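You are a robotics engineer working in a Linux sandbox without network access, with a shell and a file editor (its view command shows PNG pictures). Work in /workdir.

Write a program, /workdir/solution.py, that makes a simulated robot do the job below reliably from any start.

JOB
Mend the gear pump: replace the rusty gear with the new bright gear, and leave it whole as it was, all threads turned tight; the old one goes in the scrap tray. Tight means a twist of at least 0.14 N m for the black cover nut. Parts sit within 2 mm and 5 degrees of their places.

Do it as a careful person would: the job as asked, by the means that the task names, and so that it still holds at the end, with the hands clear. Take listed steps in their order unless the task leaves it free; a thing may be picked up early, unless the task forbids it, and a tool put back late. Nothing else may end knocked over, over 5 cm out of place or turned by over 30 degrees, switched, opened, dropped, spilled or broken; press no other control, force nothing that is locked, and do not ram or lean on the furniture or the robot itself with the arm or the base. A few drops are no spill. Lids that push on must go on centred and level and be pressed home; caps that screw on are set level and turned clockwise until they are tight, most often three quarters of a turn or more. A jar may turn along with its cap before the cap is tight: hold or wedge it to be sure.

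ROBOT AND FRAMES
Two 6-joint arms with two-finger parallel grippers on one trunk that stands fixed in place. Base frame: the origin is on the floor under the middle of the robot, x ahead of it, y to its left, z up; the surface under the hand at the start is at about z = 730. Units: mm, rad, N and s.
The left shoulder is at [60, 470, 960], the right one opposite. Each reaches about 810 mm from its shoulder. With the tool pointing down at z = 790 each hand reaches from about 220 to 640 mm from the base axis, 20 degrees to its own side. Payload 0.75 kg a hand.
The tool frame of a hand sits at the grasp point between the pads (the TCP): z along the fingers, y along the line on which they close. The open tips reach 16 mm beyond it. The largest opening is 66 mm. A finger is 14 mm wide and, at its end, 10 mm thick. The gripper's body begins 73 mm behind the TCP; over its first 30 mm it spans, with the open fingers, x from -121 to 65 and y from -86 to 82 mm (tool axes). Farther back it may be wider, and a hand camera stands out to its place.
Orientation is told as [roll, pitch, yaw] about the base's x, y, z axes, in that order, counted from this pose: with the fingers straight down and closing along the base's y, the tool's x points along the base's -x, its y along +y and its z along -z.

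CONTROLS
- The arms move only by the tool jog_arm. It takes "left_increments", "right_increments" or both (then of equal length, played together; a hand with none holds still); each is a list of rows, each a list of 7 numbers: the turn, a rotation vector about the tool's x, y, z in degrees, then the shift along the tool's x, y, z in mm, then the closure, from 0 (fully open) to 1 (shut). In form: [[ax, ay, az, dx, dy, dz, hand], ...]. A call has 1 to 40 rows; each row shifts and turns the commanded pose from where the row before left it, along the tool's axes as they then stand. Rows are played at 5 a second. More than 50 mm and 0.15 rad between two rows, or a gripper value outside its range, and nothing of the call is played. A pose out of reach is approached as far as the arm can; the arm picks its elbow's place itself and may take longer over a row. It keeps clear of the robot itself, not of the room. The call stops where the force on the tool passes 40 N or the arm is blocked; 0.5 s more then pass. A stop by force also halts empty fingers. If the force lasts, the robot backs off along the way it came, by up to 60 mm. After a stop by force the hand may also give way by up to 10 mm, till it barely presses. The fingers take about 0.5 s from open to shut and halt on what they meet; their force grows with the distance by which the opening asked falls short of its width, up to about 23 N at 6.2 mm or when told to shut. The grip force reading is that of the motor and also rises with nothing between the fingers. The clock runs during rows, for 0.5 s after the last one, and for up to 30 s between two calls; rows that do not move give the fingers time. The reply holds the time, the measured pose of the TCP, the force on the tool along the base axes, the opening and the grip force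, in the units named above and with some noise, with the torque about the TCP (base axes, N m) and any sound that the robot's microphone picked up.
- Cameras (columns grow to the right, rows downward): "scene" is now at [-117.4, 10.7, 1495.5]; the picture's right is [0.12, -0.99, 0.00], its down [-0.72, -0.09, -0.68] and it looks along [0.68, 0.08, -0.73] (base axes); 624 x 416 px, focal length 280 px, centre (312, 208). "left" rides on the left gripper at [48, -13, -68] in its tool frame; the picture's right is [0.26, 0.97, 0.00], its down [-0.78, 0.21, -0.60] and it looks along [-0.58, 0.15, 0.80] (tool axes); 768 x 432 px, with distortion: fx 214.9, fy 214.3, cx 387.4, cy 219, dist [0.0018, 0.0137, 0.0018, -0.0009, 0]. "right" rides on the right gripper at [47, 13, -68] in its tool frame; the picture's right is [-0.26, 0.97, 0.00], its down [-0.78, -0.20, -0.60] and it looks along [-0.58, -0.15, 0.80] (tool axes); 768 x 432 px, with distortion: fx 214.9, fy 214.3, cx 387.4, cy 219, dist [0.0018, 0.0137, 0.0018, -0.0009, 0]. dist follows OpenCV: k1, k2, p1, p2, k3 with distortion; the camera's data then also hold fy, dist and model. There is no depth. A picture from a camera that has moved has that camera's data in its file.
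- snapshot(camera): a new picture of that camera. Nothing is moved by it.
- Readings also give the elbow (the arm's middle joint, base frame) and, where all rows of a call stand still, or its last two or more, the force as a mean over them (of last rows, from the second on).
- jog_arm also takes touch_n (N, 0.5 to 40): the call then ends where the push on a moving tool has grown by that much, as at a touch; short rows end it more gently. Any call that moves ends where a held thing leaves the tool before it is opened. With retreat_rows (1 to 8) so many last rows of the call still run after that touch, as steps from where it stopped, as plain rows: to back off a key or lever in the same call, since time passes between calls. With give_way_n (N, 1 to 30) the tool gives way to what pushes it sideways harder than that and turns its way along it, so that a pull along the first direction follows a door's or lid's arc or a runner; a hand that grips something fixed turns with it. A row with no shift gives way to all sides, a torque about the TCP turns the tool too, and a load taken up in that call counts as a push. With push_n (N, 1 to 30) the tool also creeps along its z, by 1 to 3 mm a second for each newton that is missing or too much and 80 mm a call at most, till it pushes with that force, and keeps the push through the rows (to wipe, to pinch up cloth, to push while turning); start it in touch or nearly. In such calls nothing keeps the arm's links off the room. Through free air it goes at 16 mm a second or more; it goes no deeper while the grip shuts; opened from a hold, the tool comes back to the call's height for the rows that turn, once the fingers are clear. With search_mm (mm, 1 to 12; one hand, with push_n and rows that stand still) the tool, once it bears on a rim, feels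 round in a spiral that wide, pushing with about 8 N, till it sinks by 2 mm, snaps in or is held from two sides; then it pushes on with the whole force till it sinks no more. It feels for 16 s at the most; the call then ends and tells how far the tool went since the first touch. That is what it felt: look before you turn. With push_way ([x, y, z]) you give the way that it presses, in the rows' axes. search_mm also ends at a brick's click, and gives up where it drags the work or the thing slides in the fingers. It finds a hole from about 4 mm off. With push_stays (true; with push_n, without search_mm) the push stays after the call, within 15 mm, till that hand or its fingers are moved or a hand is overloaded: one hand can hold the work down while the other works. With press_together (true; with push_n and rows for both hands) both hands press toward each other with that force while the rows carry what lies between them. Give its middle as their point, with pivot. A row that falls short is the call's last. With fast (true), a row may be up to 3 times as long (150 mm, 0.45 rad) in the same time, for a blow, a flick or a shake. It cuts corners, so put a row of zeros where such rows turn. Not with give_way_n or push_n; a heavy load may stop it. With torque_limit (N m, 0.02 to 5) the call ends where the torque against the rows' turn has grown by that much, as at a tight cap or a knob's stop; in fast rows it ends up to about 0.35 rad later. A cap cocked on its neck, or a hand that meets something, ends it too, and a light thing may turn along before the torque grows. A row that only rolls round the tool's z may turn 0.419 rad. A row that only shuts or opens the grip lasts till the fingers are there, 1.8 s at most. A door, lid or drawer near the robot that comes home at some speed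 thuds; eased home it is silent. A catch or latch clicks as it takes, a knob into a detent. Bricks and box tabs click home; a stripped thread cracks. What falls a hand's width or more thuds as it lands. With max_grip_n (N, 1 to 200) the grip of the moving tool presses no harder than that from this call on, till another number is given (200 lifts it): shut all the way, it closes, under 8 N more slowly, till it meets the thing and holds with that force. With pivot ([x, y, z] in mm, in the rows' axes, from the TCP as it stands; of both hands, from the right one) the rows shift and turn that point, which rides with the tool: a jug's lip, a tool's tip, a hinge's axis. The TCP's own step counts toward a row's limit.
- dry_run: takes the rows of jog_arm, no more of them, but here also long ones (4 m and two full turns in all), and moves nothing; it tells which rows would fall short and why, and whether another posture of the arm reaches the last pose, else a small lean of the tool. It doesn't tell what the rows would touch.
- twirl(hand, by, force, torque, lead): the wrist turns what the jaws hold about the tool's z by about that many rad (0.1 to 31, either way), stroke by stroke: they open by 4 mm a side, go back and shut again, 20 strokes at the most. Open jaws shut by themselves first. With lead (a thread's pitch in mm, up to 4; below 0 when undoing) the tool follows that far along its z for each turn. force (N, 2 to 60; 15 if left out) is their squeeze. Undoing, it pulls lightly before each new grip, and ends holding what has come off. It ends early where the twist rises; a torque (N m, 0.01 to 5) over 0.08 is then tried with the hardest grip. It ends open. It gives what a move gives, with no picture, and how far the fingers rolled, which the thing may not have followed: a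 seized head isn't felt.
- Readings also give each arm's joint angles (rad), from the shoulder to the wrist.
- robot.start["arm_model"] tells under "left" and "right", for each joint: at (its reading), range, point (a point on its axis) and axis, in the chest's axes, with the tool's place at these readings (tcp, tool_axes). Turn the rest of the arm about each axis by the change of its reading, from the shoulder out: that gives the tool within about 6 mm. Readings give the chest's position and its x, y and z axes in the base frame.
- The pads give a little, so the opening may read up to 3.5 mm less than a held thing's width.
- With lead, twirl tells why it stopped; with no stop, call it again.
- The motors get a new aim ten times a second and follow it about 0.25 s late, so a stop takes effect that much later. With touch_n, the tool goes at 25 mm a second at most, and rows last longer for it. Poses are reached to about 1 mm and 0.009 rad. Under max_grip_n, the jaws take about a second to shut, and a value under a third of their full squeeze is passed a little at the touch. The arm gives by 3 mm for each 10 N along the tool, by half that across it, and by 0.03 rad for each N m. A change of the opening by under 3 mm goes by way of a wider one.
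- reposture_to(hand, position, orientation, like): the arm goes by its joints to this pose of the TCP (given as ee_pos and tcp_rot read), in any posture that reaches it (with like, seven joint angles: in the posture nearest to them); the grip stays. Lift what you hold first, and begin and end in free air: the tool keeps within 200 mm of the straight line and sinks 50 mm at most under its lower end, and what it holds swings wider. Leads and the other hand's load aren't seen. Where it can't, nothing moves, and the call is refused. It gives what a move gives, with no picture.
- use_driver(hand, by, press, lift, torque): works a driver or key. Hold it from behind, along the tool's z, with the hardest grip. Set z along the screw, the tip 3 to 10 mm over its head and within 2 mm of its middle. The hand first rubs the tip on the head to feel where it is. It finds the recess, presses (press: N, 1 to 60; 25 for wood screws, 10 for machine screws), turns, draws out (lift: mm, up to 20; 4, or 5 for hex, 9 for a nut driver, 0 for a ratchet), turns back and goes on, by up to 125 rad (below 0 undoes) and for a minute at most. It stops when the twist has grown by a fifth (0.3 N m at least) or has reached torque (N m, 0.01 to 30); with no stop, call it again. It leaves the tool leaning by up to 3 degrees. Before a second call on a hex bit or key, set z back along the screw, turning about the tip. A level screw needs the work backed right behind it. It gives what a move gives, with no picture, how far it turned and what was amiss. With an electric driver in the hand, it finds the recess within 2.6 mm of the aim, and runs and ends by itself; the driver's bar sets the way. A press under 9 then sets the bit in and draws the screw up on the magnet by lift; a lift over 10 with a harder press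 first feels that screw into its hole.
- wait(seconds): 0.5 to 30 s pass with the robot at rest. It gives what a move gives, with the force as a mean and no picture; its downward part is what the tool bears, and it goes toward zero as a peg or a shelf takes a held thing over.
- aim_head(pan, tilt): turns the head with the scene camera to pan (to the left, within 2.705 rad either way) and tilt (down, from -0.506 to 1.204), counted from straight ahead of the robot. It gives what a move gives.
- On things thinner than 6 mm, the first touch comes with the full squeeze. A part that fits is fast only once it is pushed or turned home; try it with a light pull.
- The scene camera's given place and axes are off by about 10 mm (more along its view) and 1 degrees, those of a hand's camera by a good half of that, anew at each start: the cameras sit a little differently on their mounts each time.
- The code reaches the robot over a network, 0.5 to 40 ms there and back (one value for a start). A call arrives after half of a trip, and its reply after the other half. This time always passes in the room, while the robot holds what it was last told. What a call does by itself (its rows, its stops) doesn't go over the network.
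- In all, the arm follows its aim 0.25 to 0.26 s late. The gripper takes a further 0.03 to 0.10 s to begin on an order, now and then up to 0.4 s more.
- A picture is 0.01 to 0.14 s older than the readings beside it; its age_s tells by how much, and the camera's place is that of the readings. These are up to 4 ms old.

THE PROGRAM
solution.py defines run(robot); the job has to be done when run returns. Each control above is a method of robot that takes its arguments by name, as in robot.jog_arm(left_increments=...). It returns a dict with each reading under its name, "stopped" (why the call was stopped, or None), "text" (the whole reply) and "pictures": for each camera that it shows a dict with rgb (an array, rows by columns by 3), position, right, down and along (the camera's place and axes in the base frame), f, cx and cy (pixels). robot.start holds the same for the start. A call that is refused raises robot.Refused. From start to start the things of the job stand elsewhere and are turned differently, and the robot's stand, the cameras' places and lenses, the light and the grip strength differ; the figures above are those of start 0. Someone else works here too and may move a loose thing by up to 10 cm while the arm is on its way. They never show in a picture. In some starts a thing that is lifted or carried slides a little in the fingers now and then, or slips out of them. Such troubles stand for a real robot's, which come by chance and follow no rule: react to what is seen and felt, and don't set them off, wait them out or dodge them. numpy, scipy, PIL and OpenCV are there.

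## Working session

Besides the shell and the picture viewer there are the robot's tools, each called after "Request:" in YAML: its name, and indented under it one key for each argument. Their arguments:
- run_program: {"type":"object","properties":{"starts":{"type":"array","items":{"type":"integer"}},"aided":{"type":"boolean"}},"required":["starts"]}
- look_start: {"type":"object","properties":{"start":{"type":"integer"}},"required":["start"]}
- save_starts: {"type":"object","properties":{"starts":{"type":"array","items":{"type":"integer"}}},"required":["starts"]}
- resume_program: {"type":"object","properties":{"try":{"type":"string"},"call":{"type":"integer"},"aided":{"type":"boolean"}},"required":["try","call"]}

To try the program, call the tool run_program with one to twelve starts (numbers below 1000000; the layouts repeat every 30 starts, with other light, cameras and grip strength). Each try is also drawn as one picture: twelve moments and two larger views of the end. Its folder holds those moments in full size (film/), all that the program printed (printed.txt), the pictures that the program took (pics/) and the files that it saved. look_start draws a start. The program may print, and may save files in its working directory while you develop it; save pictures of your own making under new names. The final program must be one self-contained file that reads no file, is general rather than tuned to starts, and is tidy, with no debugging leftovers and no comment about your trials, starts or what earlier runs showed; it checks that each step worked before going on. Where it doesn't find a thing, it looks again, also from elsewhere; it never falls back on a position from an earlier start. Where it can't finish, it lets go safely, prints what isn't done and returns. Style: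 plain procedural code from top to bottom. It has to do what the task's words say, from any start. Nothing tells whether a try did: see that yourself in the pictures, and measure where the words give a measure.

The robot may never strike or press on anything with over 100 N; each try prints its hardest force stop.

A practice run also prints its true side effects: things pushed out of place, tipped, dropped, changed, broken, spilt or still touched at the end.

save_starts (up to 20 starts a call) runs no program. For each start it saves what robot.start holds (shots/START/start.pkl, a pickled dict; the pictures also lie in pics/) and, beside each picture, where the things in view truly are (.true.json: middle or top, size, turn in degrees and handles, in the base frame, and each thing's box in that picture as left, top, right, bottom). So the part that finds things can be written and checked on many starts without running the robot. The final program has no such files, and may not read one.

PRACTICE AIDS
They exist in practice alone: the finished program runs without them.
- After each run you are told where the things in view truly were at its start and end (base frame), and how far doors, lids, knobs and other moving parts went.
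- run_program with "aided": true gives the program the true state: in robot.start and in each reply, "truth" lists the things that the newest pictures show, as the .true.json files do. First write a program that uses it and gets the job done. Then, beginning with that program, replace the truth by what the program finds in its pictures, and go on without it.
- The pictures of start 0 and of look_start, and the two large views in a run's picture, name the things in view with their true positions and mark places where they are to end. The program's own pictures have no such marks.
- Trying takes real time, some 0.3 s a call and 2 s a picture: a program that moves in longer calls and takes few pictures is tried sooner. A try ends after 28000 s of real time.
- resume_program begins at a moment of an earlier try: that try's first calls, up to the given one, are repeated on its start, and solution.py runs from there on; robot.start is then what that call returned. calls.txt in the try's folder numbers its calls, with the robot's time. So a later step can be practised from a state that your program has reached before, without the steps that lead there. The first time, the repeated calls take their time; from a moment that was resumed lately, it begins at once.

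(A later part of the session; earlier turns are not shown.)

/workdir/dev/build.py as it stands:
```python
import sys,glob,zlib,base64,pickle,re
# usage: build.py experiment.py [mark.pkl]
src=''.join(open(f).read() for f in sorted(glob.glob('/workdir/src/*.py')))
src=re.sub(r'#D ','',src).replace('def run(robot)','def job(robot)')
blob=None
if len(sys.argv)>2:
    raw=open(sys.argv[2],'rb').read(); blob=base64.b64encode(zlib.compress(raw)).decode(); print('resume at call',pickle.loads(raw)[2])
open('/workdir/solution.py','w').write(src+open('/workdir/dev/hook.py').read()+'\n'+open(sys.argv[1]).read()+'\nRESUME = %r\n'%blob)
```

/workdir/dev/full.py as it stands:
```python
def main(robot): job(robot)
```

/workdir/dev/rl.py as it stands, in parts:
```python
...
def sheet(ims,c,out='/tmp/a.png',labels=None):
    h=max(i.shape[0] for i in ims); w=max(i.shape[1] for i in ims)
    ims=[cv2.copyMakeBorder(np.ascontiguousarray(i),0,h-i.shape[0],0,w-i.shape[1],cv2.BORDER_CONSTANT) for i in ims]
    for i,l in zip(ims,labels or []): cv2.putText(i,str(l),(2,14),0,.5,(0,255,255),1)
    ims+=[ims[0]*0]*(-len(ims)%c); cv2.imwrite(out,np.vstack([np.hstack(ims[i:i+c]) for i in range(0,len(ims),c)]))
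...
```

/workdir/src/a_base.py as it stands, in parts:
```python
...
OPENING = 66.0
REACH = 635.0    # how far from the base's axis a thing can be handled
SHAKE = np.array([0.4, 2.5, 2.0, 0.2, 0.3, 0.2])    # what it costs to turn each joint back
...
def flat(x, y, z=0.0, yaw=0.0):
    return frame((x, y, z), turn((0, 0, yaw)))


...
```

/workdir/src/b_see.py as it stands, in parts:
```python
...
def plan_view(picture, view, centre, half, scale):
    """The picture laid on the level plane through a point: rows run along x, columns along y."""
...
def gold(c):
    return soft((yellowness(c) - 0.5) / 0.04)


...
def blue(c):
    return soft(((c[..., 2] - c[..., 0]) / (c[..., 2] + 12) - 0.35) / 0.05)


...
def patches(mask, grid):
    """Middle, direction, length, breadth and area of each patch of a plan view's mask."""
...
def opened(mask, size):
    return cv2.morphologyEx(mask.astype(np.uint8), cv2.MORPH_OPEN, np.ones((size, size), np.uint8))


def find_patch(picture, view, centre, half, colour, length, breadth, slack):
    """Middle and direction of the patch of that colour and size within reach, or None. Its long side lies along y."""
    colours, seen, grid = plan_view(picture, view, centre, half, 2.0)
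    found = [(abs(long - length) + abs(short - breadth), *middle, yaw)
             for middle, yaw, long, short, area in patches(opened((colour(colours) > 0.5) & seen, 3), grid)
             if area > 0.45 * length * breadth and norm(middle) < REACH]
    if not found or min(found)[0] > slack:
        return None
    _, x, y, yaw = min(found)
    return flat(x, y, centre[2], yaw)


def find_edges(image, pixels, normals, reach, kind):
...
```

Request:
run_program:
  starts: [1000,1001,1002,1003,1004,1005,1006,1007,1008,1009]
  aided: false

```text
start 1000: the program ran to its end; ended at 1463 s after 910 calls; force stops 0; side effects: none; picture: runs/040_start1000/film.png
truly, at the start (base frame, mm): bright gear middle [462.0, -58.0, 764.0], turned -83.0 degrees; blue gear housing middle [425.0, 71.0, 792.0], turned -90.0 degrees; gold pump cover middle [425.0, 71.0, 814.0], turned -90.0 degrees; black cover nut middle [425.0, 116.0, 827.0], turned -90.0 degrees; black cover nut middle [407.0, 27.0, 827.0], turned -90.0 degrees; black cover nut middle [442.0, 27.0, 827.0], turned -90.0 degrees; scrap tray top [265.0, -79.0, 734.0], turned -98.0 degrees; yellow nut driver middle [495.0, 230.0, 804.0], turned -90.0 degrees; scrap tray middle [265.0, -79.0, 744.0], turned -98.0 degrees; gear carton middle [462.0, -58.0, 740.0], turned -83.0 degrees; forged piston middle [315.0, -341.0, 791.0], turned -90.0 degrees; black guide plate middle [293.0, 478.0, 764.0], turned -90.0 degrees; rocker stud middle [285.0, 538.0, 761.0], turned 90.0 degrees; gear pump leaflet middle [675.0, 51.0, 863.0], turned -87.0 degrees; red pin button middle [315.0, -447.0, 747.0], turned 90.0 degrees; rocker stud middle [285.0, 574.0, 761.0], turned 90.0 degrees
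truly, at the end (base frame, mm): blue gear housing middle [424.0, 70.0, 792.0], turned -90.0 degrees; gold pump cover middle [425.0, 71.0, 814.0], turned -90.0 degrees; black cover nut middle [425.0, 116.0, 827.0], turned 130.0 degrees; black cover nut middle [407.0, 27.0, 827.0], turned 124.0 degrees; black cover nut middle [442.0, 27.0, 827.0], turned 123.0 degrees; rusty gear middle [266.0, -81.0, 748.0], turned 17.0 degrees; scrap tray top [265.0, -79.0, 734.0], turned -98.0 degrees; forged piston middle [315.0, -341.0, 791.0], turned -90.0 degrees; black guide plate middle [293.0, 478.0, 764.0], turned -90.0 degrees; red pin button middle [315.0, -447.0, 747.0], turned 90.0 degrees; steel wrist pin middle [315.0, -495.0, 769.0], turned 90.0 degrees; rocker stud middle [285.0, 538.0, 761.0], turned 90.0 degrees; rocker stud middle [285.0, 574.0, 761.0], turned 90.0 degrees; yellow nut driver middle [495.0, 230.0, 804.0], turned -90.0 degrees; silver spring retainer middle [285.0, 615.0, 758.0], turned 90.0 degrees; scrap tray middle [265.0, -79.0, 744.0], turned -98.0 degrees
The first nut stands 0.27 N m, as read at the wrist.
The second nut stands 0.29 N m, as read at the wrist.
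The third nut stands 0.31 N m, as read at the wrist.
The pump is mended.

start 1001: the program ran to its end; ended at 1379 s after 918 calls; force stops 0; side effects: none; picture: runs/040_start1001/film.png
truly, at the start (base frame, mm): bright gear middle [506.0, -58.0, 764.0], turned -72.0 degrees; blue gear housing middle [425.0, 71.0, 792.0], turned -90.0 degrees; gold pump cover middle [425.0, 71.0, 814.0], turned -90.0 degrees; black cover nut middle [425.0, 116.0, 827.0], turned -90.0 degrees; black cover nut middle [407.0, 27.0, 827.0], turned -90.0 degrees; black cover nut middle [442.0, 27.0, 827.0], turned -90.0 degrees; scrap tray top [277.0, -77.0, 734.0], turned -80.0 degrees; scrap tray middle [277.0, -77.0, 744.0], turned -80.0 degrees; forged piston middle [315.0, -341.0, 791.0], turned -90.0 degrees; gear carton middle [506.0, -58.0, 740.0], turned -72.0 degrees; yellow nut driver middle [495.0, 230.0, 804.0], turned -90.0 degrees; red pin button middle [315.0, -447.0, 747.0], turned 90.0 degrees; black guide plate middle [293.0, 478.0, 764.0], turned -90.0 degrees
truly, at the end (base frame, mm): blue gear housing middle [425.0, 71.0, 792.0], turned -90.0 degrees; gold pump cover middle [425.0, 70.0, 814.0], turned -90.0 degrees; black cover nut middle [425.0, 116.0, 827.0], turned 131.0 degrees; black cover nut middle [407.0, 27.0, 827.0], turned 129.0 degrees; black cover nut middle [442.0, 27.0, 827.0], turned 129.0 degrees; rusty gear middle [277.0, -77.0, 748.0], turned 2.0 degrees; scrap tray top [278.0, -77.0, 734.0], turned -80.0 degrees; forged piston middle [315.0, -341.0, 791.0], turned -90.0 degrees; black guide plate middle [293.0, 478.0, 764.0], turned -90.0 degrees; red pin button middle [315.0, -447.0, 747.0], turned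 90.0 degrees; steel wrist pin middle [315.0, -495.0, 769.0], turned 90.0 degrees; rocker stud middle [285.0, 538.0, 761.0], turned 90.0 degrees; rocker stud middle [285.0, 574.0, 761.0], turned 90.0 degrees; yellow nut driver middle [495.0, 230.0, 804.0], turned -90.0 degrees; silver spring retainer middle [285.0, 615.0, 758.0], turned 90.0 degrees; scrap tray middle [278.0, -77.0, 744.0], turned -80.0 degrees
The first nut stands 0.26 N m, as read at the wrist.
The second nut stands 0.26 N m, as read at the wrist.
The third nut stands 0.28 N m, as read at the wrist.
The pump is mended.

start 1002: the program ran to its end; ended at 1420 s after 898 calls; force stops 0; side effects: none; picture: runs/040_start1002/film.png
truly, at the start (base frame, mm): bright gear middle [504.0, -35.0, 764.0], turned -112.0 degrees; blue gear housing middle [475.0, 120.0, 792.0], turned -90.0 degrees; gold pump cover middle [475.0, 120.0, 814.0], turned -90.0 degrees; black cover nut middle [457.0, 77.0, 827.0], turned -90.0 degrees; scrap tray top [384.0, -86.0, 734.0], turned -89.0 degrees; yellow nut driver middle [545.0, 280.0, 804.0], turned -90.0 degrees; scrap tray middle [384.0, -86.0, 744.0], turned -89.0 degrees; forged piston middle [365.0, -291.0, 791.0], turned -90.0 degrees; gear carton middle [504.0, -35.0, 740.0], turned -112.0 degrees; black guide plate middle [343.0, 528.0, 764.0], turned -90.0 degrees; rocker stud middle [335.0, 588.0, 761.0], turned 90.0 degrees; red pin button middle [365.0, -397.0, 747.0], turned 90.0 degrees; steel wrist pin middle [365.0, -445.0, 769.0], turned 90.0 degrees; rocker stud middle [335.0, 624.0, 761.0], turned 90.0 degrees; gear pump leaflet middle [722.0, -2.0, 863.0], turned -107.0 degrees
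truly, at the end (base frame, mm): blue gear housing middle [475.0, 120.0, 792.0], turned -90.0 degrees; gold pump cover middle [476.0, 120.0, 814.0], turned -90.0 degrees; black cover nut middle [475.0, 166.0, 827.0], turned 140.0 degrees; black cover nut middle [457.0, 77.0, 827.0], turned 136.0 degrees; black cover nut middle [493.0, 77.0, 827.0], turned 137.0 degrees; rusty gear middle [381.0, -82.0, 748.0], turned -40.0 degrees; scrap tray top [384.0, -86.0, 734.0], turned -89.0 degrees; forged piston middle [365.0, -291.0, 791.0], turned -90.0 degrees; steel wrist pin middle [365.0, -445.0, 769.0], turned 90.0 degrees; red pin button middle [365.0, -397.0, 747.0], turned 90.0 degrees; black guide plate middle [343.0, 528.0, 764.0], turned -90.0 degrees; rocker stud middle [335.0, 588.0, 761.0], turned 90.0 degrees; rocker stud middle [335.0, 624.0, 761.0], turned 90.0 degrees; yellow nut driver middle [545.0, 280.0, 804.0], turned -90.0 degrees; scrap tray middle [384.0, -86.0, 744.0], turned -89.0 degrees; silver spring retainer middle [335.0, 665.0, 758.0], turned 90.0 degrees
The first nut stands 0.26 N m, as read at the wrist.
The second nut stands 0.26 N m, as read at the wrist.
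The third nut stands 0.26 N m, as read at the wrist.
The pump is mended.

start 1003: the program ran to its end; ended at 1434 s after 923 calls; force stops 0; side effects: none; picture: runs/040_start1003/film.png
truly, at the start (base frame, mm): bright gear middle [490.0, -140.0, 764.0], turned -122.0 degrees; blue gear housing middle [425.0, 70.0, 792.0], turned -90.0 degrees; gold pump cover middle [425.0, 70.0, 814.0], turned -90.0 degrees; black cover nut middle [425.0, 116.0, 827.0], turned -90.0 degrees; black cover nut middle [407.0, 27.0, 827.0], turned -90.0 degrees; black cover nut middle [442.0, 27.0, 827.0], turned -90.0 degrees; scrap tray top [291.0, -27.0, 734.0], turned -98.0 degrees; scrap tray middle [291.0, -27.0, 744.0], turned -98.0 degrees; yellow nut driver middle [495.0, 230.0, 804.0], turned -90.0 degrees; gear carton middle [490.0, -140.0, 740.0], turned -122.0 degrees; forged piston middle [315.0, -341.0, 791.0], turned -90.0 degrees; gear pump leaflet middle [678.0, 61.0, 863.0], turned -88.0 degrees; black guide plate middle [293.0, 478.0, 764.0], turned -90.0 degrees; rocker stud middle [285.0, 538.0, 761.0], turned 90.0 degrees
truly, at the end (base frame, mm): blue gear housing middle [425.0, 70.0, 792.0], turned -90.0 degrees; gold pump cover middle [425.0, 70.0, 814.0], turned -90.0 degrees; black cover nut middle [425.0, 116.0, 827.0], turned 132.0 degrees; black cover nut middle [408.0, 27.0, 827.0], turned 129.0 degrees; black cover nut middle [442.0, 27.0, 827.0], turned 129.0 degrees; rusty gear middle [291.0, -27.0, 748.0], turned -13.0 degrees; scrap tray top [292.0, -28.0, 734.0], turned -98.0 degrees; forged piston middle [315.0, -341.0, 791.0], turned -90.0 degrees; black guide plate middle [293.0, 478.0, 764.0], turned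 -90.0 degrees; red pin button middle [315.0, -447.0, 747.0], turned 90.0 degrees; steel wrist pin middle [315.0, -495.0, 769.0], turned 90.0 degrees; rocker stud middle [285.0, 538.0, 761.0], turned 90.0 degrees; rocker stud middle [285.0, 574.0, 761.0], turned 90.0 degrees; silver spring retainer middle [285.0, 615.0, 758.0], turned 90.0 degrees; yellow nut driver middle [495.0, 230.0, 804.0], turned -90.0 degrees; gear carton middle [490.0, -140.0, 740.0], turned -122.0 degrees
The first nut stands 0.27 N m, as read at the wrist.
The second nut stands 0.27 N m, as read at the wrist.
The third nut stands 0.26 N m, as read at the wrist.
The pump is mended.

start 1004: the program ran to its end; ended at 1409 s after 884 calls; force stops 0; side effects: none; picture: runs/040_start1004/film.png
truly, at the start (base frame, mm): bright gear middle [417.0, -117.0, 764.0], turned -56.0 degrees; blue gear housing middle [425.0, 120.0, 792.0], turned -90.0 degrees; gold pump cover middle [425.0, 120.0, 814.0], turned -90.0 degrees; black cover nut middle [425.0, 166.0, 827.0], turned -90.0 degrees; black cover nut middle [407.0, 77.0, 827.0], turned -90.0 degrees; black cover nut middle [442.0, 77.0, 827.0], turned -90.0 degrees; scrap tray top [326.0, 6.0, 734.0], turned 111.0 degrees; scrap tray middle [326.0, 6.0, 744.0], turned 111.0 degrees; yellow nut driver middle [495.0, 280.0, 804.0], turned -90.0 degrees; gear carton middle [417.0, -117.0, 740.0], turned -56.0 degrees; forged piston middle [315.0, -291.0, 791.0], turned -90.0 degrees; black guide plate middle [293.0, 528.0, 764.0], turned -90.0 degrees; gear pump leaflet middle [643.0, 159.0, 863.0], turned -88.0 degrees; rocker stud middle [285.0, 588.0, 761.0], turned 90.0 degrees; red pin button middle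 [315.0, -397.0, 747.0], turned 90.0 degrees; rocker stud middle [285.0, 624.0, 761.0], turned 90.0 degrees
truly, at the end (base frame, mm): blue gear housing middle [425.0, 120.0, 792.0], turned -90.0 degrees; gold pump cover middle [425.0, 121.0, 814.0], turned -90.0 degrees; black cover nut middle [425.0, 166.0, 827.0], turned 125.0 degrees; black cover nut middle [407.0, 77.0, 827.0], turned 133.0 degrees; black cover nut middle [442.0, 77.0, 827.0], turned 135.0 degrees; rusty gear middle [326.0, 7.0, 748.0], turned 9.0 degrees; scrap tray top [326.0, 6.0, 734.0], turned 111.0 degrees; forged piston middle [315.0, -291.0, 791.0], turned -90.0 degrees; steel wrist pin middle [315.0, -445.0, 769.0], turned 90.0 degrees; red pin button middle [315.0, -397.0, 747.0], turned 90.0 degrees; black guide plate middle [293.0, 528.0, 764.0], turned -90.0 degrees; yellow nut driver middle [495.0, 280.0, 804.0], turned -90.0 degrees; rocker stud middle [285.0, 588.0, 761.0], turned 90.0 degrees; rocker stud middle [285.0, 624.0, 761.0], turned 90.0 degrees; silver spring retainer middle [285.0, 665.0, 758.0], turned 90.0 degrees; gear carton middle [417.0, -117.0, 740.0], turned -56.0 degrees
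The first nut stands 0.26 N m, as read at the wrist.
The second nut stands 0.26 N m, as read at the wrist.
The third nut stands 0.27 N m, as read at the wrist.
The pump is mended.

start 1005: the program ran to its end; ended at 1404 s after 911 calls; force stops 0; side effects: none; picture: runs/040_start1005/film.png
truly, at the start (base frame, mm): bright gear middle [490.0, -50.0, 764.0], turned -100.0 degrees; blue gear housing middle [425.0, 121.0, 792.0], turned -90.0 degrees; gold pump cover middle [425.0, 121.0, 814.0], turned -90.0 degrees; black cover nut middle [425.0, 166.0, 827.0], turned -90.0 degrees; black cover nut middle [407.0, 77.0, 827.0], turned -90.0 degrees; black cover nut middle [442.0, 77.0, 827.0], turned -90.0 degrees; scrap tray top [352.0, -34.0, 734.0], turned 174.0 degrees; scrap tray middle [352.0, -34.0, 744.0], turned 174.0 degrees; yellow nut driver middle [495.0, 280.0, 804.0], turned -90.0 degrees; gear carton middle [490.0, -50.0, 740.0], turned -100.0 degrees; forged piston middle [315.0, -291.0, 791.0], turned -90.0 degrees; red pin button middle [315.0, -397.0, 747.0], turned 90.0 degrees; gear pump leaflet middle [706.0, 99.0, 863.0], turned -96.0 degrees; black guide plate middle [293.0, 528.0, 764.0], turned -90.0 degrees; steel wrist pin middle [315.0, -445.0, 769.0], turned 90.0 degrees
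truly, at the end (base frame, mm): blue gear housing middle [425.0, 120.0, 792.0], turned -90.0 degrees; gold pump cover middle [426.0, 121.0, 814.0], turned -90.0 degrees; black cover nut middle [425.0, 166.0, 827.0], turned 138.0 degrees; black cover nut middle [407.0, 77.0, 827.0], turned 127.0 degrees; black cover nut middle [442.0, 77.0, 827.0], turned 144.0 degrees; rusty gear middle [355.0, -34.0, 748.0], turned -59.0 degrees; scrap tray top [352.0, -34.0, 734.0], turned 174.0 degrees; forged piston middle [315.0, -291.0, 791.0], turned -90.0 degrees; steel wrist pin middle [315.0, -445.0, 769.0], turned 90.0 degrees; red pin button middle [315.0, -397.0, 747.0], turned 90.0 degrees; black guide plate middle [293.0, 528.0, 764.0], turned -90.0 degrees; yellow nut driver middle [495.0, 280.0, 804.0], turned -90.0 degrees; rocker stud middle [285.0, 588.0, 761.0], turned 90.0 degrees; rocker stud middle [285.0, 624.0, 761.0], turned 90.0 degrees; silver spring retainer middle [285.0, 665.0, 758.0], turned 90.0 degrees; scrap tray middle [352.0, -34.0, 744.0], turned 174.0 degrees
The first nut stands 0.28 N m, as read at the wrist.
The second nut stands 0.26 N m, as read at the wrist.
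The third nut stands 0.26 N m, as read at the wrist.
The pump is mended.

start 1006: the program ran to its end; ended at 1432 s after 906 calls; force stops 0; side effects: none; picture: runs/040_start1006/film.png
truly, at the start (base frame, mm): bright gear middle [533.0, -61.0, 764.0], turned -67.0 degrees; blue gear housing middle [425.0, 70.0, 792.0], turned -90.0 degrees; gold pump cover middle [425.0, 70.0, 814.0], turned -90.0 degrees; black cover nut middle [425.0, 116.0, 827.0], turned -90.0 degrees; black cover nut middle [407.0, 27.0, 827.0], turned -90.0 degrees; black cover nut middle [442.0, 27.0, 827.0], turned -90.0 degrees; scrap tray top [307.0, -74.0, 734.0], turned -67.0 degrees; scrap tray middle [307.0, -74.0, 744.0], turned -67.0 degrees; forged piston middle [315.0, -341.0, 791.0], turned -90.0 degrees; yellow nut driver middle [495.0, 230.0, 804.0], turned -90.0 degrees; gear carton middle [533.0, -61.0, 740.0], turned -67.0 degrees; gear pump leaflet middle [700.0, -41.0, 863.0], turned -89.0 degrees
truly, at the end (base frame, mm): blue gear housing middle [425.0, 70.0, 792.0], turned -90.0 degrees; gold pump cover middle [425.0, 71.0, 814.0], turned -90.0 degrees; black cover nut middle [425.0, 116.0, 827.0], turned 134.0 degrees; black cover nut middle [407.0, 27.0, 827.0], turned 128.0 degrees; black cover nut middle [442.0, 27.0, 827.0], turned 129.0 degrees; rusty gear middle [308.0, -74.0, 748.0], turned 40.0 degrees; scrap tray top [307.0, -74.0, 734.0], turned -67.0 degrees; forged piston middle [315.0, -341.0, 791.0], turned -90.0 degrees; black guide plate middle [293.0, 478.0, 764.0], turned -90.0 degrees; red pin button middle [315.0, -447.0, 747.0], turned 90.0 degrees; steel wrist pin middle [315.0, -495.0, 769.0], turned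 90.0 degrees; rocker stud middle [285.0, 538.0, 761.0], turned 90.0 degrees; rocker stud middle [285.0, 574.0, 761.0], turned 90.0 degrees; silver spring retainer middle [285.0, 615.0, 758.0], turned 90.0 degrees; yellow nut driver middle [495.0, 230.0, 804.0], turned -90.0 degrees; scrap tray middle [307.0, -74.0, 744.0], turned -67.0 degrees
The first nut stands 0.27 N m, as read at the wrist.
The second nut stands 0.28 N m, as read at the wrist.
The third nut stands 0.27 N m, as read at the wrist.
The pump is mended.

start 1007: the program ran to its end; ended at 1405 s after 924 calls; force stops 0; side effects: none; picture: runs/040_start1007/film.png
truly, at the start (base frame, mm): bright gear middle [434.0, -61.0, 764.0], turned -70.0 degrees; blue gear housing middle [425.0, 121.0, 792.0], turned -90.0 degrees; gold pump cover middle [425.0, 121.0, 814.0], turned -90.0 degrees; black cover nut middle [425.0, 166.0, 827.0], turned -90.0 degrees; black cover nut middle [407.0, 77.0, 827.0], turned -90.0 degrees; black cover nut middle [442.0, 77.0, 827.0], turned -90.0 degrees; scrap tray top [292.0, 13.0, 734.0], turned -88.0 degrees; scrap tray middle [292.0, 13.0, 744.0], turned -88.0 degrees; gear carton middle [434.0, -61.0, 740.0], turned -70.0 degrees; yellow nut driver middle [495.0, 280.0, 804.0], turned -90.0 degrees; forged piston middle [315.0, -291.0, 791.0], turned -90.0 degrees; gear pump leaflet middle [672.0, 24.0, 863.0], turned -99.0 degrees; black guide plate middle [293.0, 528.0, 764.0], turned -90.0 degrees; red pin button middle [315.0, -397.0, 747.0], turned 90.0 degrees
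truly, at the end (base frame, mm): blue gear housing middle [425.0, 120.0, 792.0], turned -90.0 degrees; gold pump cover middle [425.0, 120.0, 814.0], turned -90.0 degrees; black cover nut middle [425.0, 166.0, 827.0], turned 142.0 degrees; black cover nut middle [407.0, 77.0, 827.0], turned 134.0 degrees; black cover nut middle [442.0, 77.0, 827.0], turned 133.0 degrees; rusty gear middle [294.0, 11.0, 748.0], turned 26.0 degrees; scrap tray top [293.0, 13.0, 734.0], turned -88.0 degrees; forged piston middle [315.0, -291.0, 791.0], turned -90.0 degrees; steel wrist pin middle [315.0, -445.0, 769.0], turned 90.0 degrees; red pin button middle [315.0, -397.0, 747.0], turned 90.0 degrees; black guide plate middle [293.0, 528.0, 764.0], turned -90.0 degrees; yellow nut driver middle [495.0, 280.0, 804.0], turned -90.0 degrees; rocker stud middle [285.0, 588.0, 761.0], turned 90.0 degrees; rocker stud middle [285.0, 624.0, 761.0], turned 90.0 degrees; silver spring retainer middle [285.0, 665.0, 758.0], turned 90.0 degrees; gear carton middle [434.0, -61.0, 740.0], turned -70.0 degrees
The first nut stands 0.26 N m, as read at the wrist.
The second nut stands 0.27 N m, as read at the wrist.
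The third nut stands 0.27 N m, as read at the wrist.
The pump is mended.

start 1008: the program ran to its end; ended at 1501 s after 944 calls; force stops 0; side effects: none; picture: runs/040_start1008/film.png
truly, at the start (base frame, mm): bright gear middle [443.0, -150.0, 764.0], turned -62.0 degrees; blue gear housing middle [425.0, 71.0, 792.0], turned -90.0 degrees; gold pump cover middle [425.0, 71.0, 814.0], turned -90.0 degrees; black cover nut middle [425.0, 116.0, 827.0], turned -90.0 degrees; black cover nut middle [407.0, 27.0, 827.0], turned -90.0 degrees; black cover nut middle [442.0, 27.0, 827.0], turned -90.0 degrees; scrap tray top [324.0, -104.0, 734.0], turned -97.0 degrees; yellow nut driver middle [495.0, 230.0, 804.0], turned -90.0 degrees; scrap tray middle [324.0, -104.0, 744.0], turned -97.0 degrees; gear carton middle [443.0, -150.0, 740.0], turned -62.0 degrees; forged piston middle [315.0, -341.0, 791.0], turned -90.0 degrees; black guide plate middle [293.0, 478.0, 764.0], turned -90.0 degrees; gear pump leaflet middle [657.0, -19.0, 863.0], turned -82.0 degrees; rocker stud middle [285.0, 538.0, 761.0], turned 90.0 degrees; red pin button middle [315.0, -447.0, 747.0], turned 90.0 degrees; rocker stud middle [285.0, 574.0, 761.0], turned 90.0 degrees
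truly, at the end (base frame, mm): blue gear housing middle [425.0, 70.0, 792.0], turned -90.0 degrees; gold pump cover middle [425.0, 70.0, 814.0], turned -90.0 degrees; black cover nut middle [425.0, 116.0, 827.0], turned 134.0 degrees; black cover nut middle [407.0, 27.0, 827.0], turned 128.0 degrees; black cover nut middle [442.0, 27.0, 827.0], turned 127.0 degrees; rusty gear middle [324.0, -107.0, 748.0], turned -29.0 degrees; scrap tray top [324.0, -104.0, 734.0], turned -97.0 degrees; forged piston middle [315.0, -341.0, 791.0], turned -90.0 degrees; black guide plate middle [293.0, 478.0, 764.0], turned -90.0 degrees; red pin button middle [315.0, -447.0, 747.0], turned 90.0 degrees; steel wrist pin middle [315.0, -495.0, 769.0], turned 90.0 degrees; rocker stud middle [285.0, 538.0, 761.0], turned 90.0 degrees; rocker stud middle [285.0, 574.0, 761.0], turned 90.0 degrees; yellow nut driver middle [495.0, 230.0, 804.0], turned -90.0 degrees; silver spring retainer middle [285.0, 615.0, 758.0], turned 90.0 degrees; scrap tray middle [324.0, -104.0, 744.0], turned -97.0 degrees
The first nut stands 0.27 N m, as read at the wrist.
The second nut stands 0.26 N m, as read at the wrist.
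The third nut stands 0.26 N m, as read at the wrist.
The pump is mended.

start 1009: the program ran to its end; ended at 1433 s after 933 calls; force stops 0; side effects: none; picture: runs/040_start1009/film.png
truly, at the start (base frame, mm): bright gear middle [483.0, -134.0, 764.0], turned -101.0 degrees; blue gear housing middle [425.0, 70.0, 792.0], turned -90.0 degrees; gold pump cover middle [425.0, 70.0, 814.0], turned -90.0 degrees; black cover nut middle [425.0, 116.0, 827.0], turned -90.0 degrees; black cover nut middle [407.0, 27.0, 827.0], turned -90.0 degrees; black cover nut middle [442.0, 27.0, 827.0], turned -90.0 degrees; scrap tray top [355.0, -181.0, 734.0], turned -115.0 degrees; yellow nut driver middle [495.0, 230.0, 804.0], turned -90.0 degrees; black guide plate middle [293.0, 478.0, 764.0], turned -90.0 degrees; scrap tray middle [355.0, -181.0, 744.0], turned -115.0 degrees; forged piston middle [315.0, -341.0, 791.0], turned -90.0 degrees; gear carton middle [483.0, -134.0, 740.0], turned -101.0 degrees; rocker stud middle [285.0, 538.0, 761.0], turned 90.0 degrees; rocker stud middle [285.0, 574.0, 761.0], turned 90.0 degrees; gear pump leaflet middle [641.0, -47.0, 863.0], turned -94.0 degrees
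truly, at the end (base frame, mm): blue gear housing middle [426.0, 70.0, 792.0], turned -90.0 degrees; gold pump cover middle [425.0, 70.0, 814.0], turned -90.0 degrees; black cover nut middle [425.0, 116.0, 827.0], turned 133.0 degrees; black cover nut middle [407.0, 27.0, 827.0], turned 105.0 degrees; black cover nut middle [442.0, 27.0, 827.0], turned 128.0 degrees; rusty gear middle [355.0, -177.0, 748.0], turned 175.0 degrees; scrap tray top [355.0, -180.0, 734.0], turned -115.0 degrees; forged piston middle [315.0, -341.0, 791.0], turned -90.0 degrees; black guide plate middle [293.0, 478.0, 764.0], turned -90.0 degrees; red pin button middle [315.0, -447.0, 747.0], turned 90.0 degrees; steel wrist pin middle [315.0, -495.0, 769.0], turned 90.0 degrees; rocker stud middle [285.0, 538.0, 761.0], turned 90.0 degrees; scrap tray middle [355.0, -180.0, 744.0], turned -115.0 degrees; rocker stud middle [285.0, 574.0, 761.0], turned 90.0 degrees; silver spring retainer middle [285.0, 615.0, 758.0], turned 90.0 degrees; yellow nut driver middle [495.0, 230.0, 804.0], turned -90.0 degrees
The first nut stands 0.26 N m, as read at the wrist.
The second nut stands 0.26 N m, as read at the wrist.
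The third nut stands 0.27 N m, as read at the wrist.
The pump is mended.
```

View /workdir/runs/040_start1009/film.png

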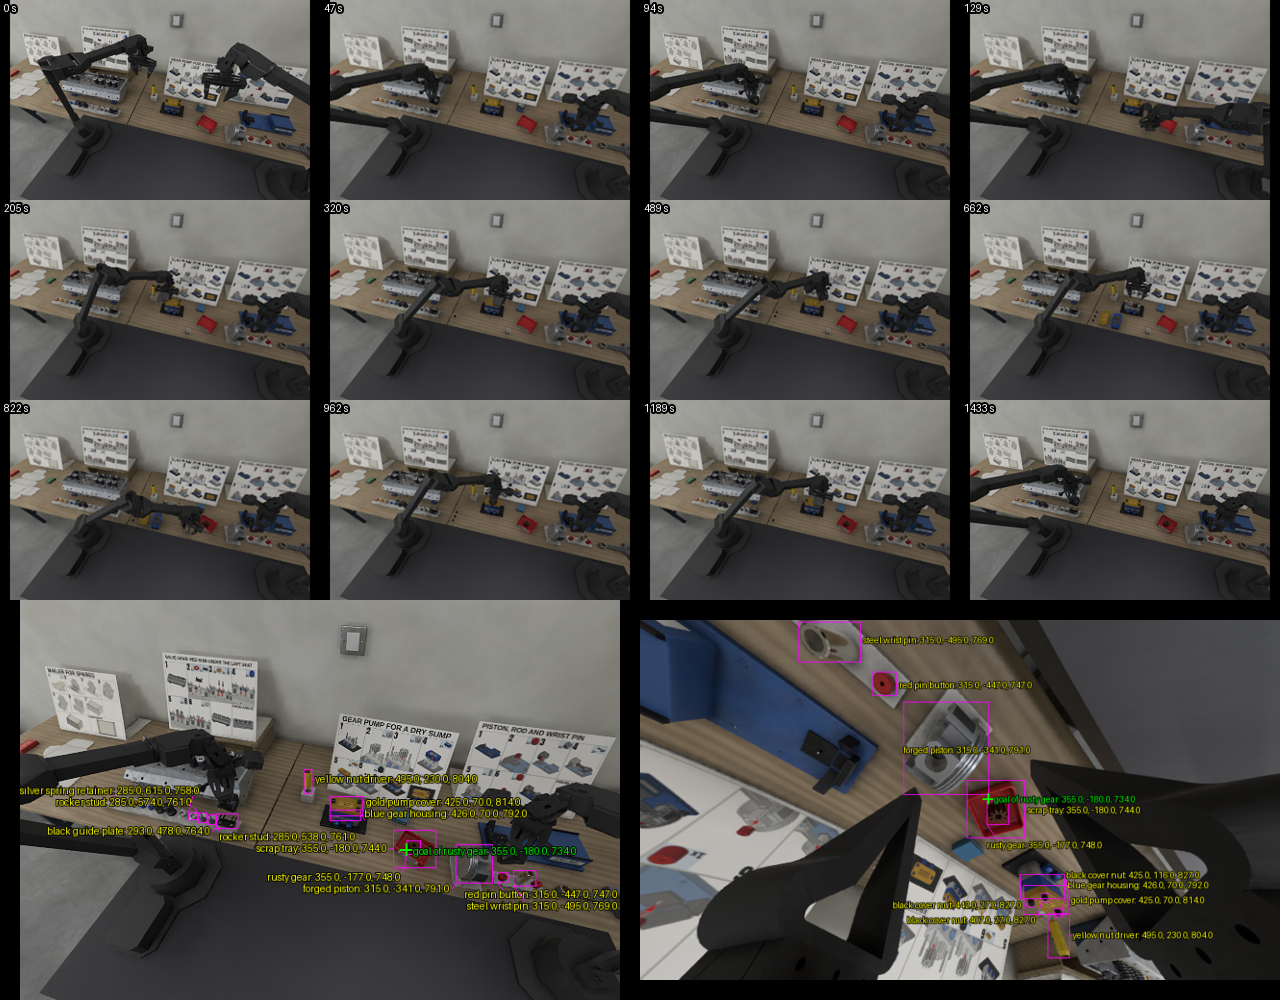

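```bash
cd /workdir && ls runs/040_start1009 && ls runs/040_start1009/pics | wc -l && ls runs/040_start1009/pics | sed -n 1,8p && tail -3 runs/040_start1009/calls.txt
```

```text
calls.txt
film
film.png
pics
printed.txt
solution.py
238
000_left.json
000_left.png
000_right.json
000_right.png
000_scene.json
000_scene.png
004_scene.json
004_scene.png
931 1426.5 s snapshot
932 1432.2 s jog_arm
933 1433.3 s jog_arm
```

```bash
cd /workdir && cat > dev/inside.py <<'E'
import sys; sys.path.insert(0,'/workdir/dev'); from rl import *
import json
S=lib(); ims=[];lab=[]
for d in sorted(glob.glob('/workdir/runs/%s*'%sys.argv[1])):
    fs=sorted(glob.glob(d+'/pics/*_left.png'),key=lambda f:int(os.path.basename(f).split('_')[0])); best=None
    n=int(os.path.basename(fs[-1]).split('_')[0])
    for f in fs:
        k=int(os.path.basename(f).split('_')[0])
        if k<0.45*n: continue
        im=cv2.imread(f); c=im[60:330,230:560,::-1].astype(np.float32)
        if (S.blue(c)>.5).mean()>.06 and (S.gold(c)>.5).mean()<.01: best=(k,im)
        if best and (S.gold(c)>.5).mean()>.15 and k>best[0]: break
    ims.append(cv2.convertScaleAbs(best[1][40:330,230:560],alpha=1.5)); lab.append('%s %d'%(d.split('start')[1],best[0]))
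sheet(ims,4,labels=lab)
E
python dev/inside.py 040
```

```text
(no output)
```

View /tmp/a.png

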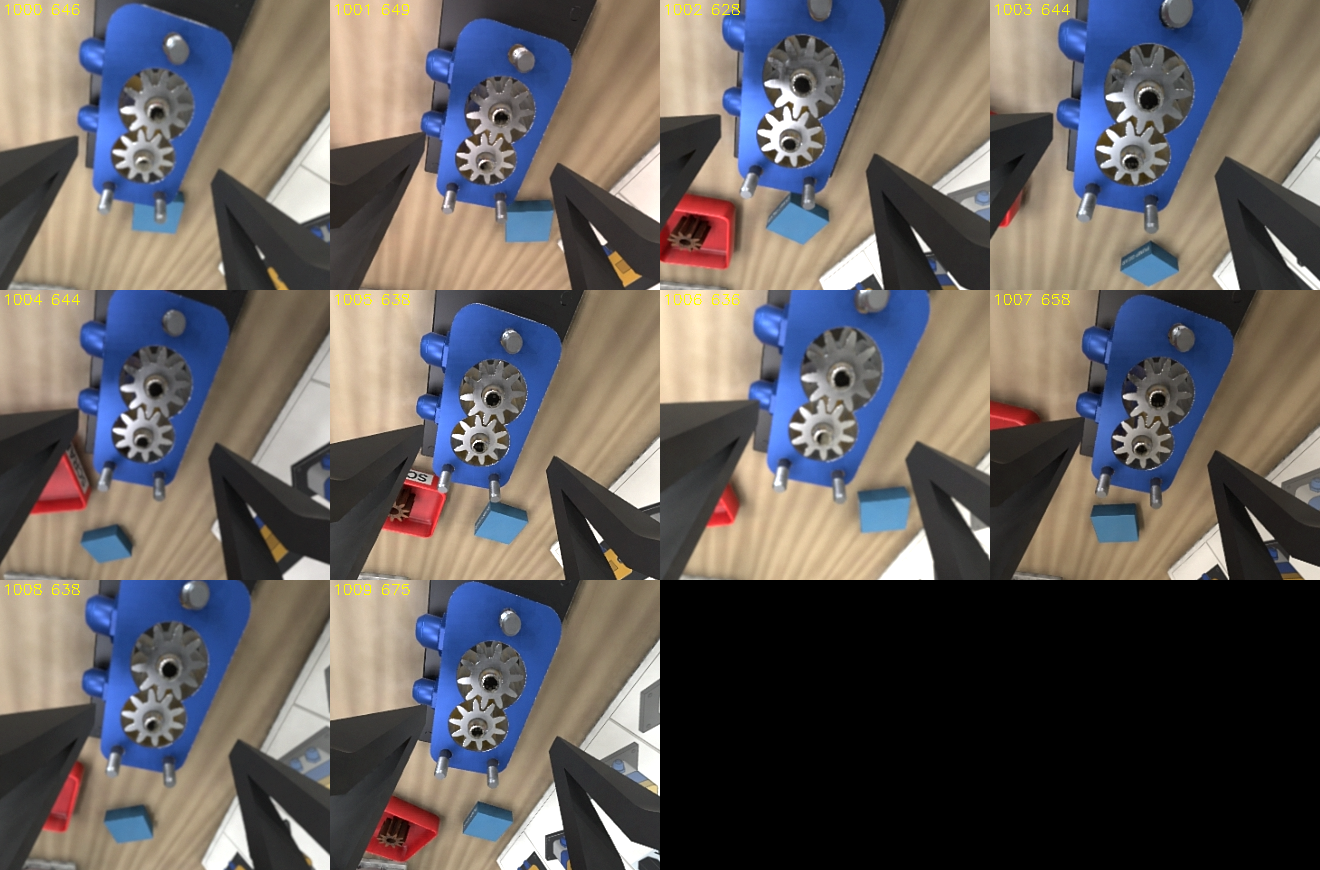

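```bash
cd /workdir && python - <<'E'
import sys,re; sys.path.insert(0,'dev'); from ed import *
sub('a_base',"REACH = 635.0    # how far from the base's axis a thing can be handled","REACH = 580.0    # how far from the base's axis a thing is handled with ease")
fun('b_see','find_patch','''
def find_patch(picture, view, centre, half, colour, length, breadth, slack):
    """Pose of the patch of that colour and size, with its long side along y, or None. A far one has to fit better."""
    colours, seen, grid = plan_view(picture, view, centre, half, 2.0)
    found = [(abs(long - length) + abs(short - breadth) + 0.5 * max(norm(middle) - REACH, 0), *middle, yaw)
             for middle, yaw, long, short, area in patches(opened((colour(colours) > 0.5) & seen, 3), grid)
             if area > 0.45 * length * breadth]
    if not found or min(found)[0] > slack:
        return None
    _, x, y, yaw = min(found)
    return flat(x, y, centre[2], yaw)
''')
E
python dev/build.py dev/full.py; cat dev/digest.py
```

```text
import sys,glob,re
for d in sorted(glob.glob('/workdir/runs/%s*'%sys.argv[1])):
    try: L=open(d+'/notes.txt').read().split('\n')
    except OSError: print(d,'no notes'); continue
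    cnt=lambda k:sum(k in l for l in L)
    print('==',d[14:],'lowered',[sum('lowered '+n in l for l in L) for n in ('new gear','housing','cover')],'on stud',cnt('nut on stud'),'at grip',cnt('at grip'),'set down',cnt('set down'),'twists',cnt('twists ['),'fail',cnt('twists fail'),'regrip',cnt('regrip'),'blind',sum('sight' in l and ' [] ' in l[:40] for l in L),'noload',sum(' load ' in l and 'None' in l for l in L))
    for i,l in enumerate(L):
        if 'LOST' in l or 'Error' in l or 'Trouble' in l: print('    ',l[:200])
        if 'MARK gear_in' in l: print('     gear',re.findall(r"\['.*",L[i-1]))
```

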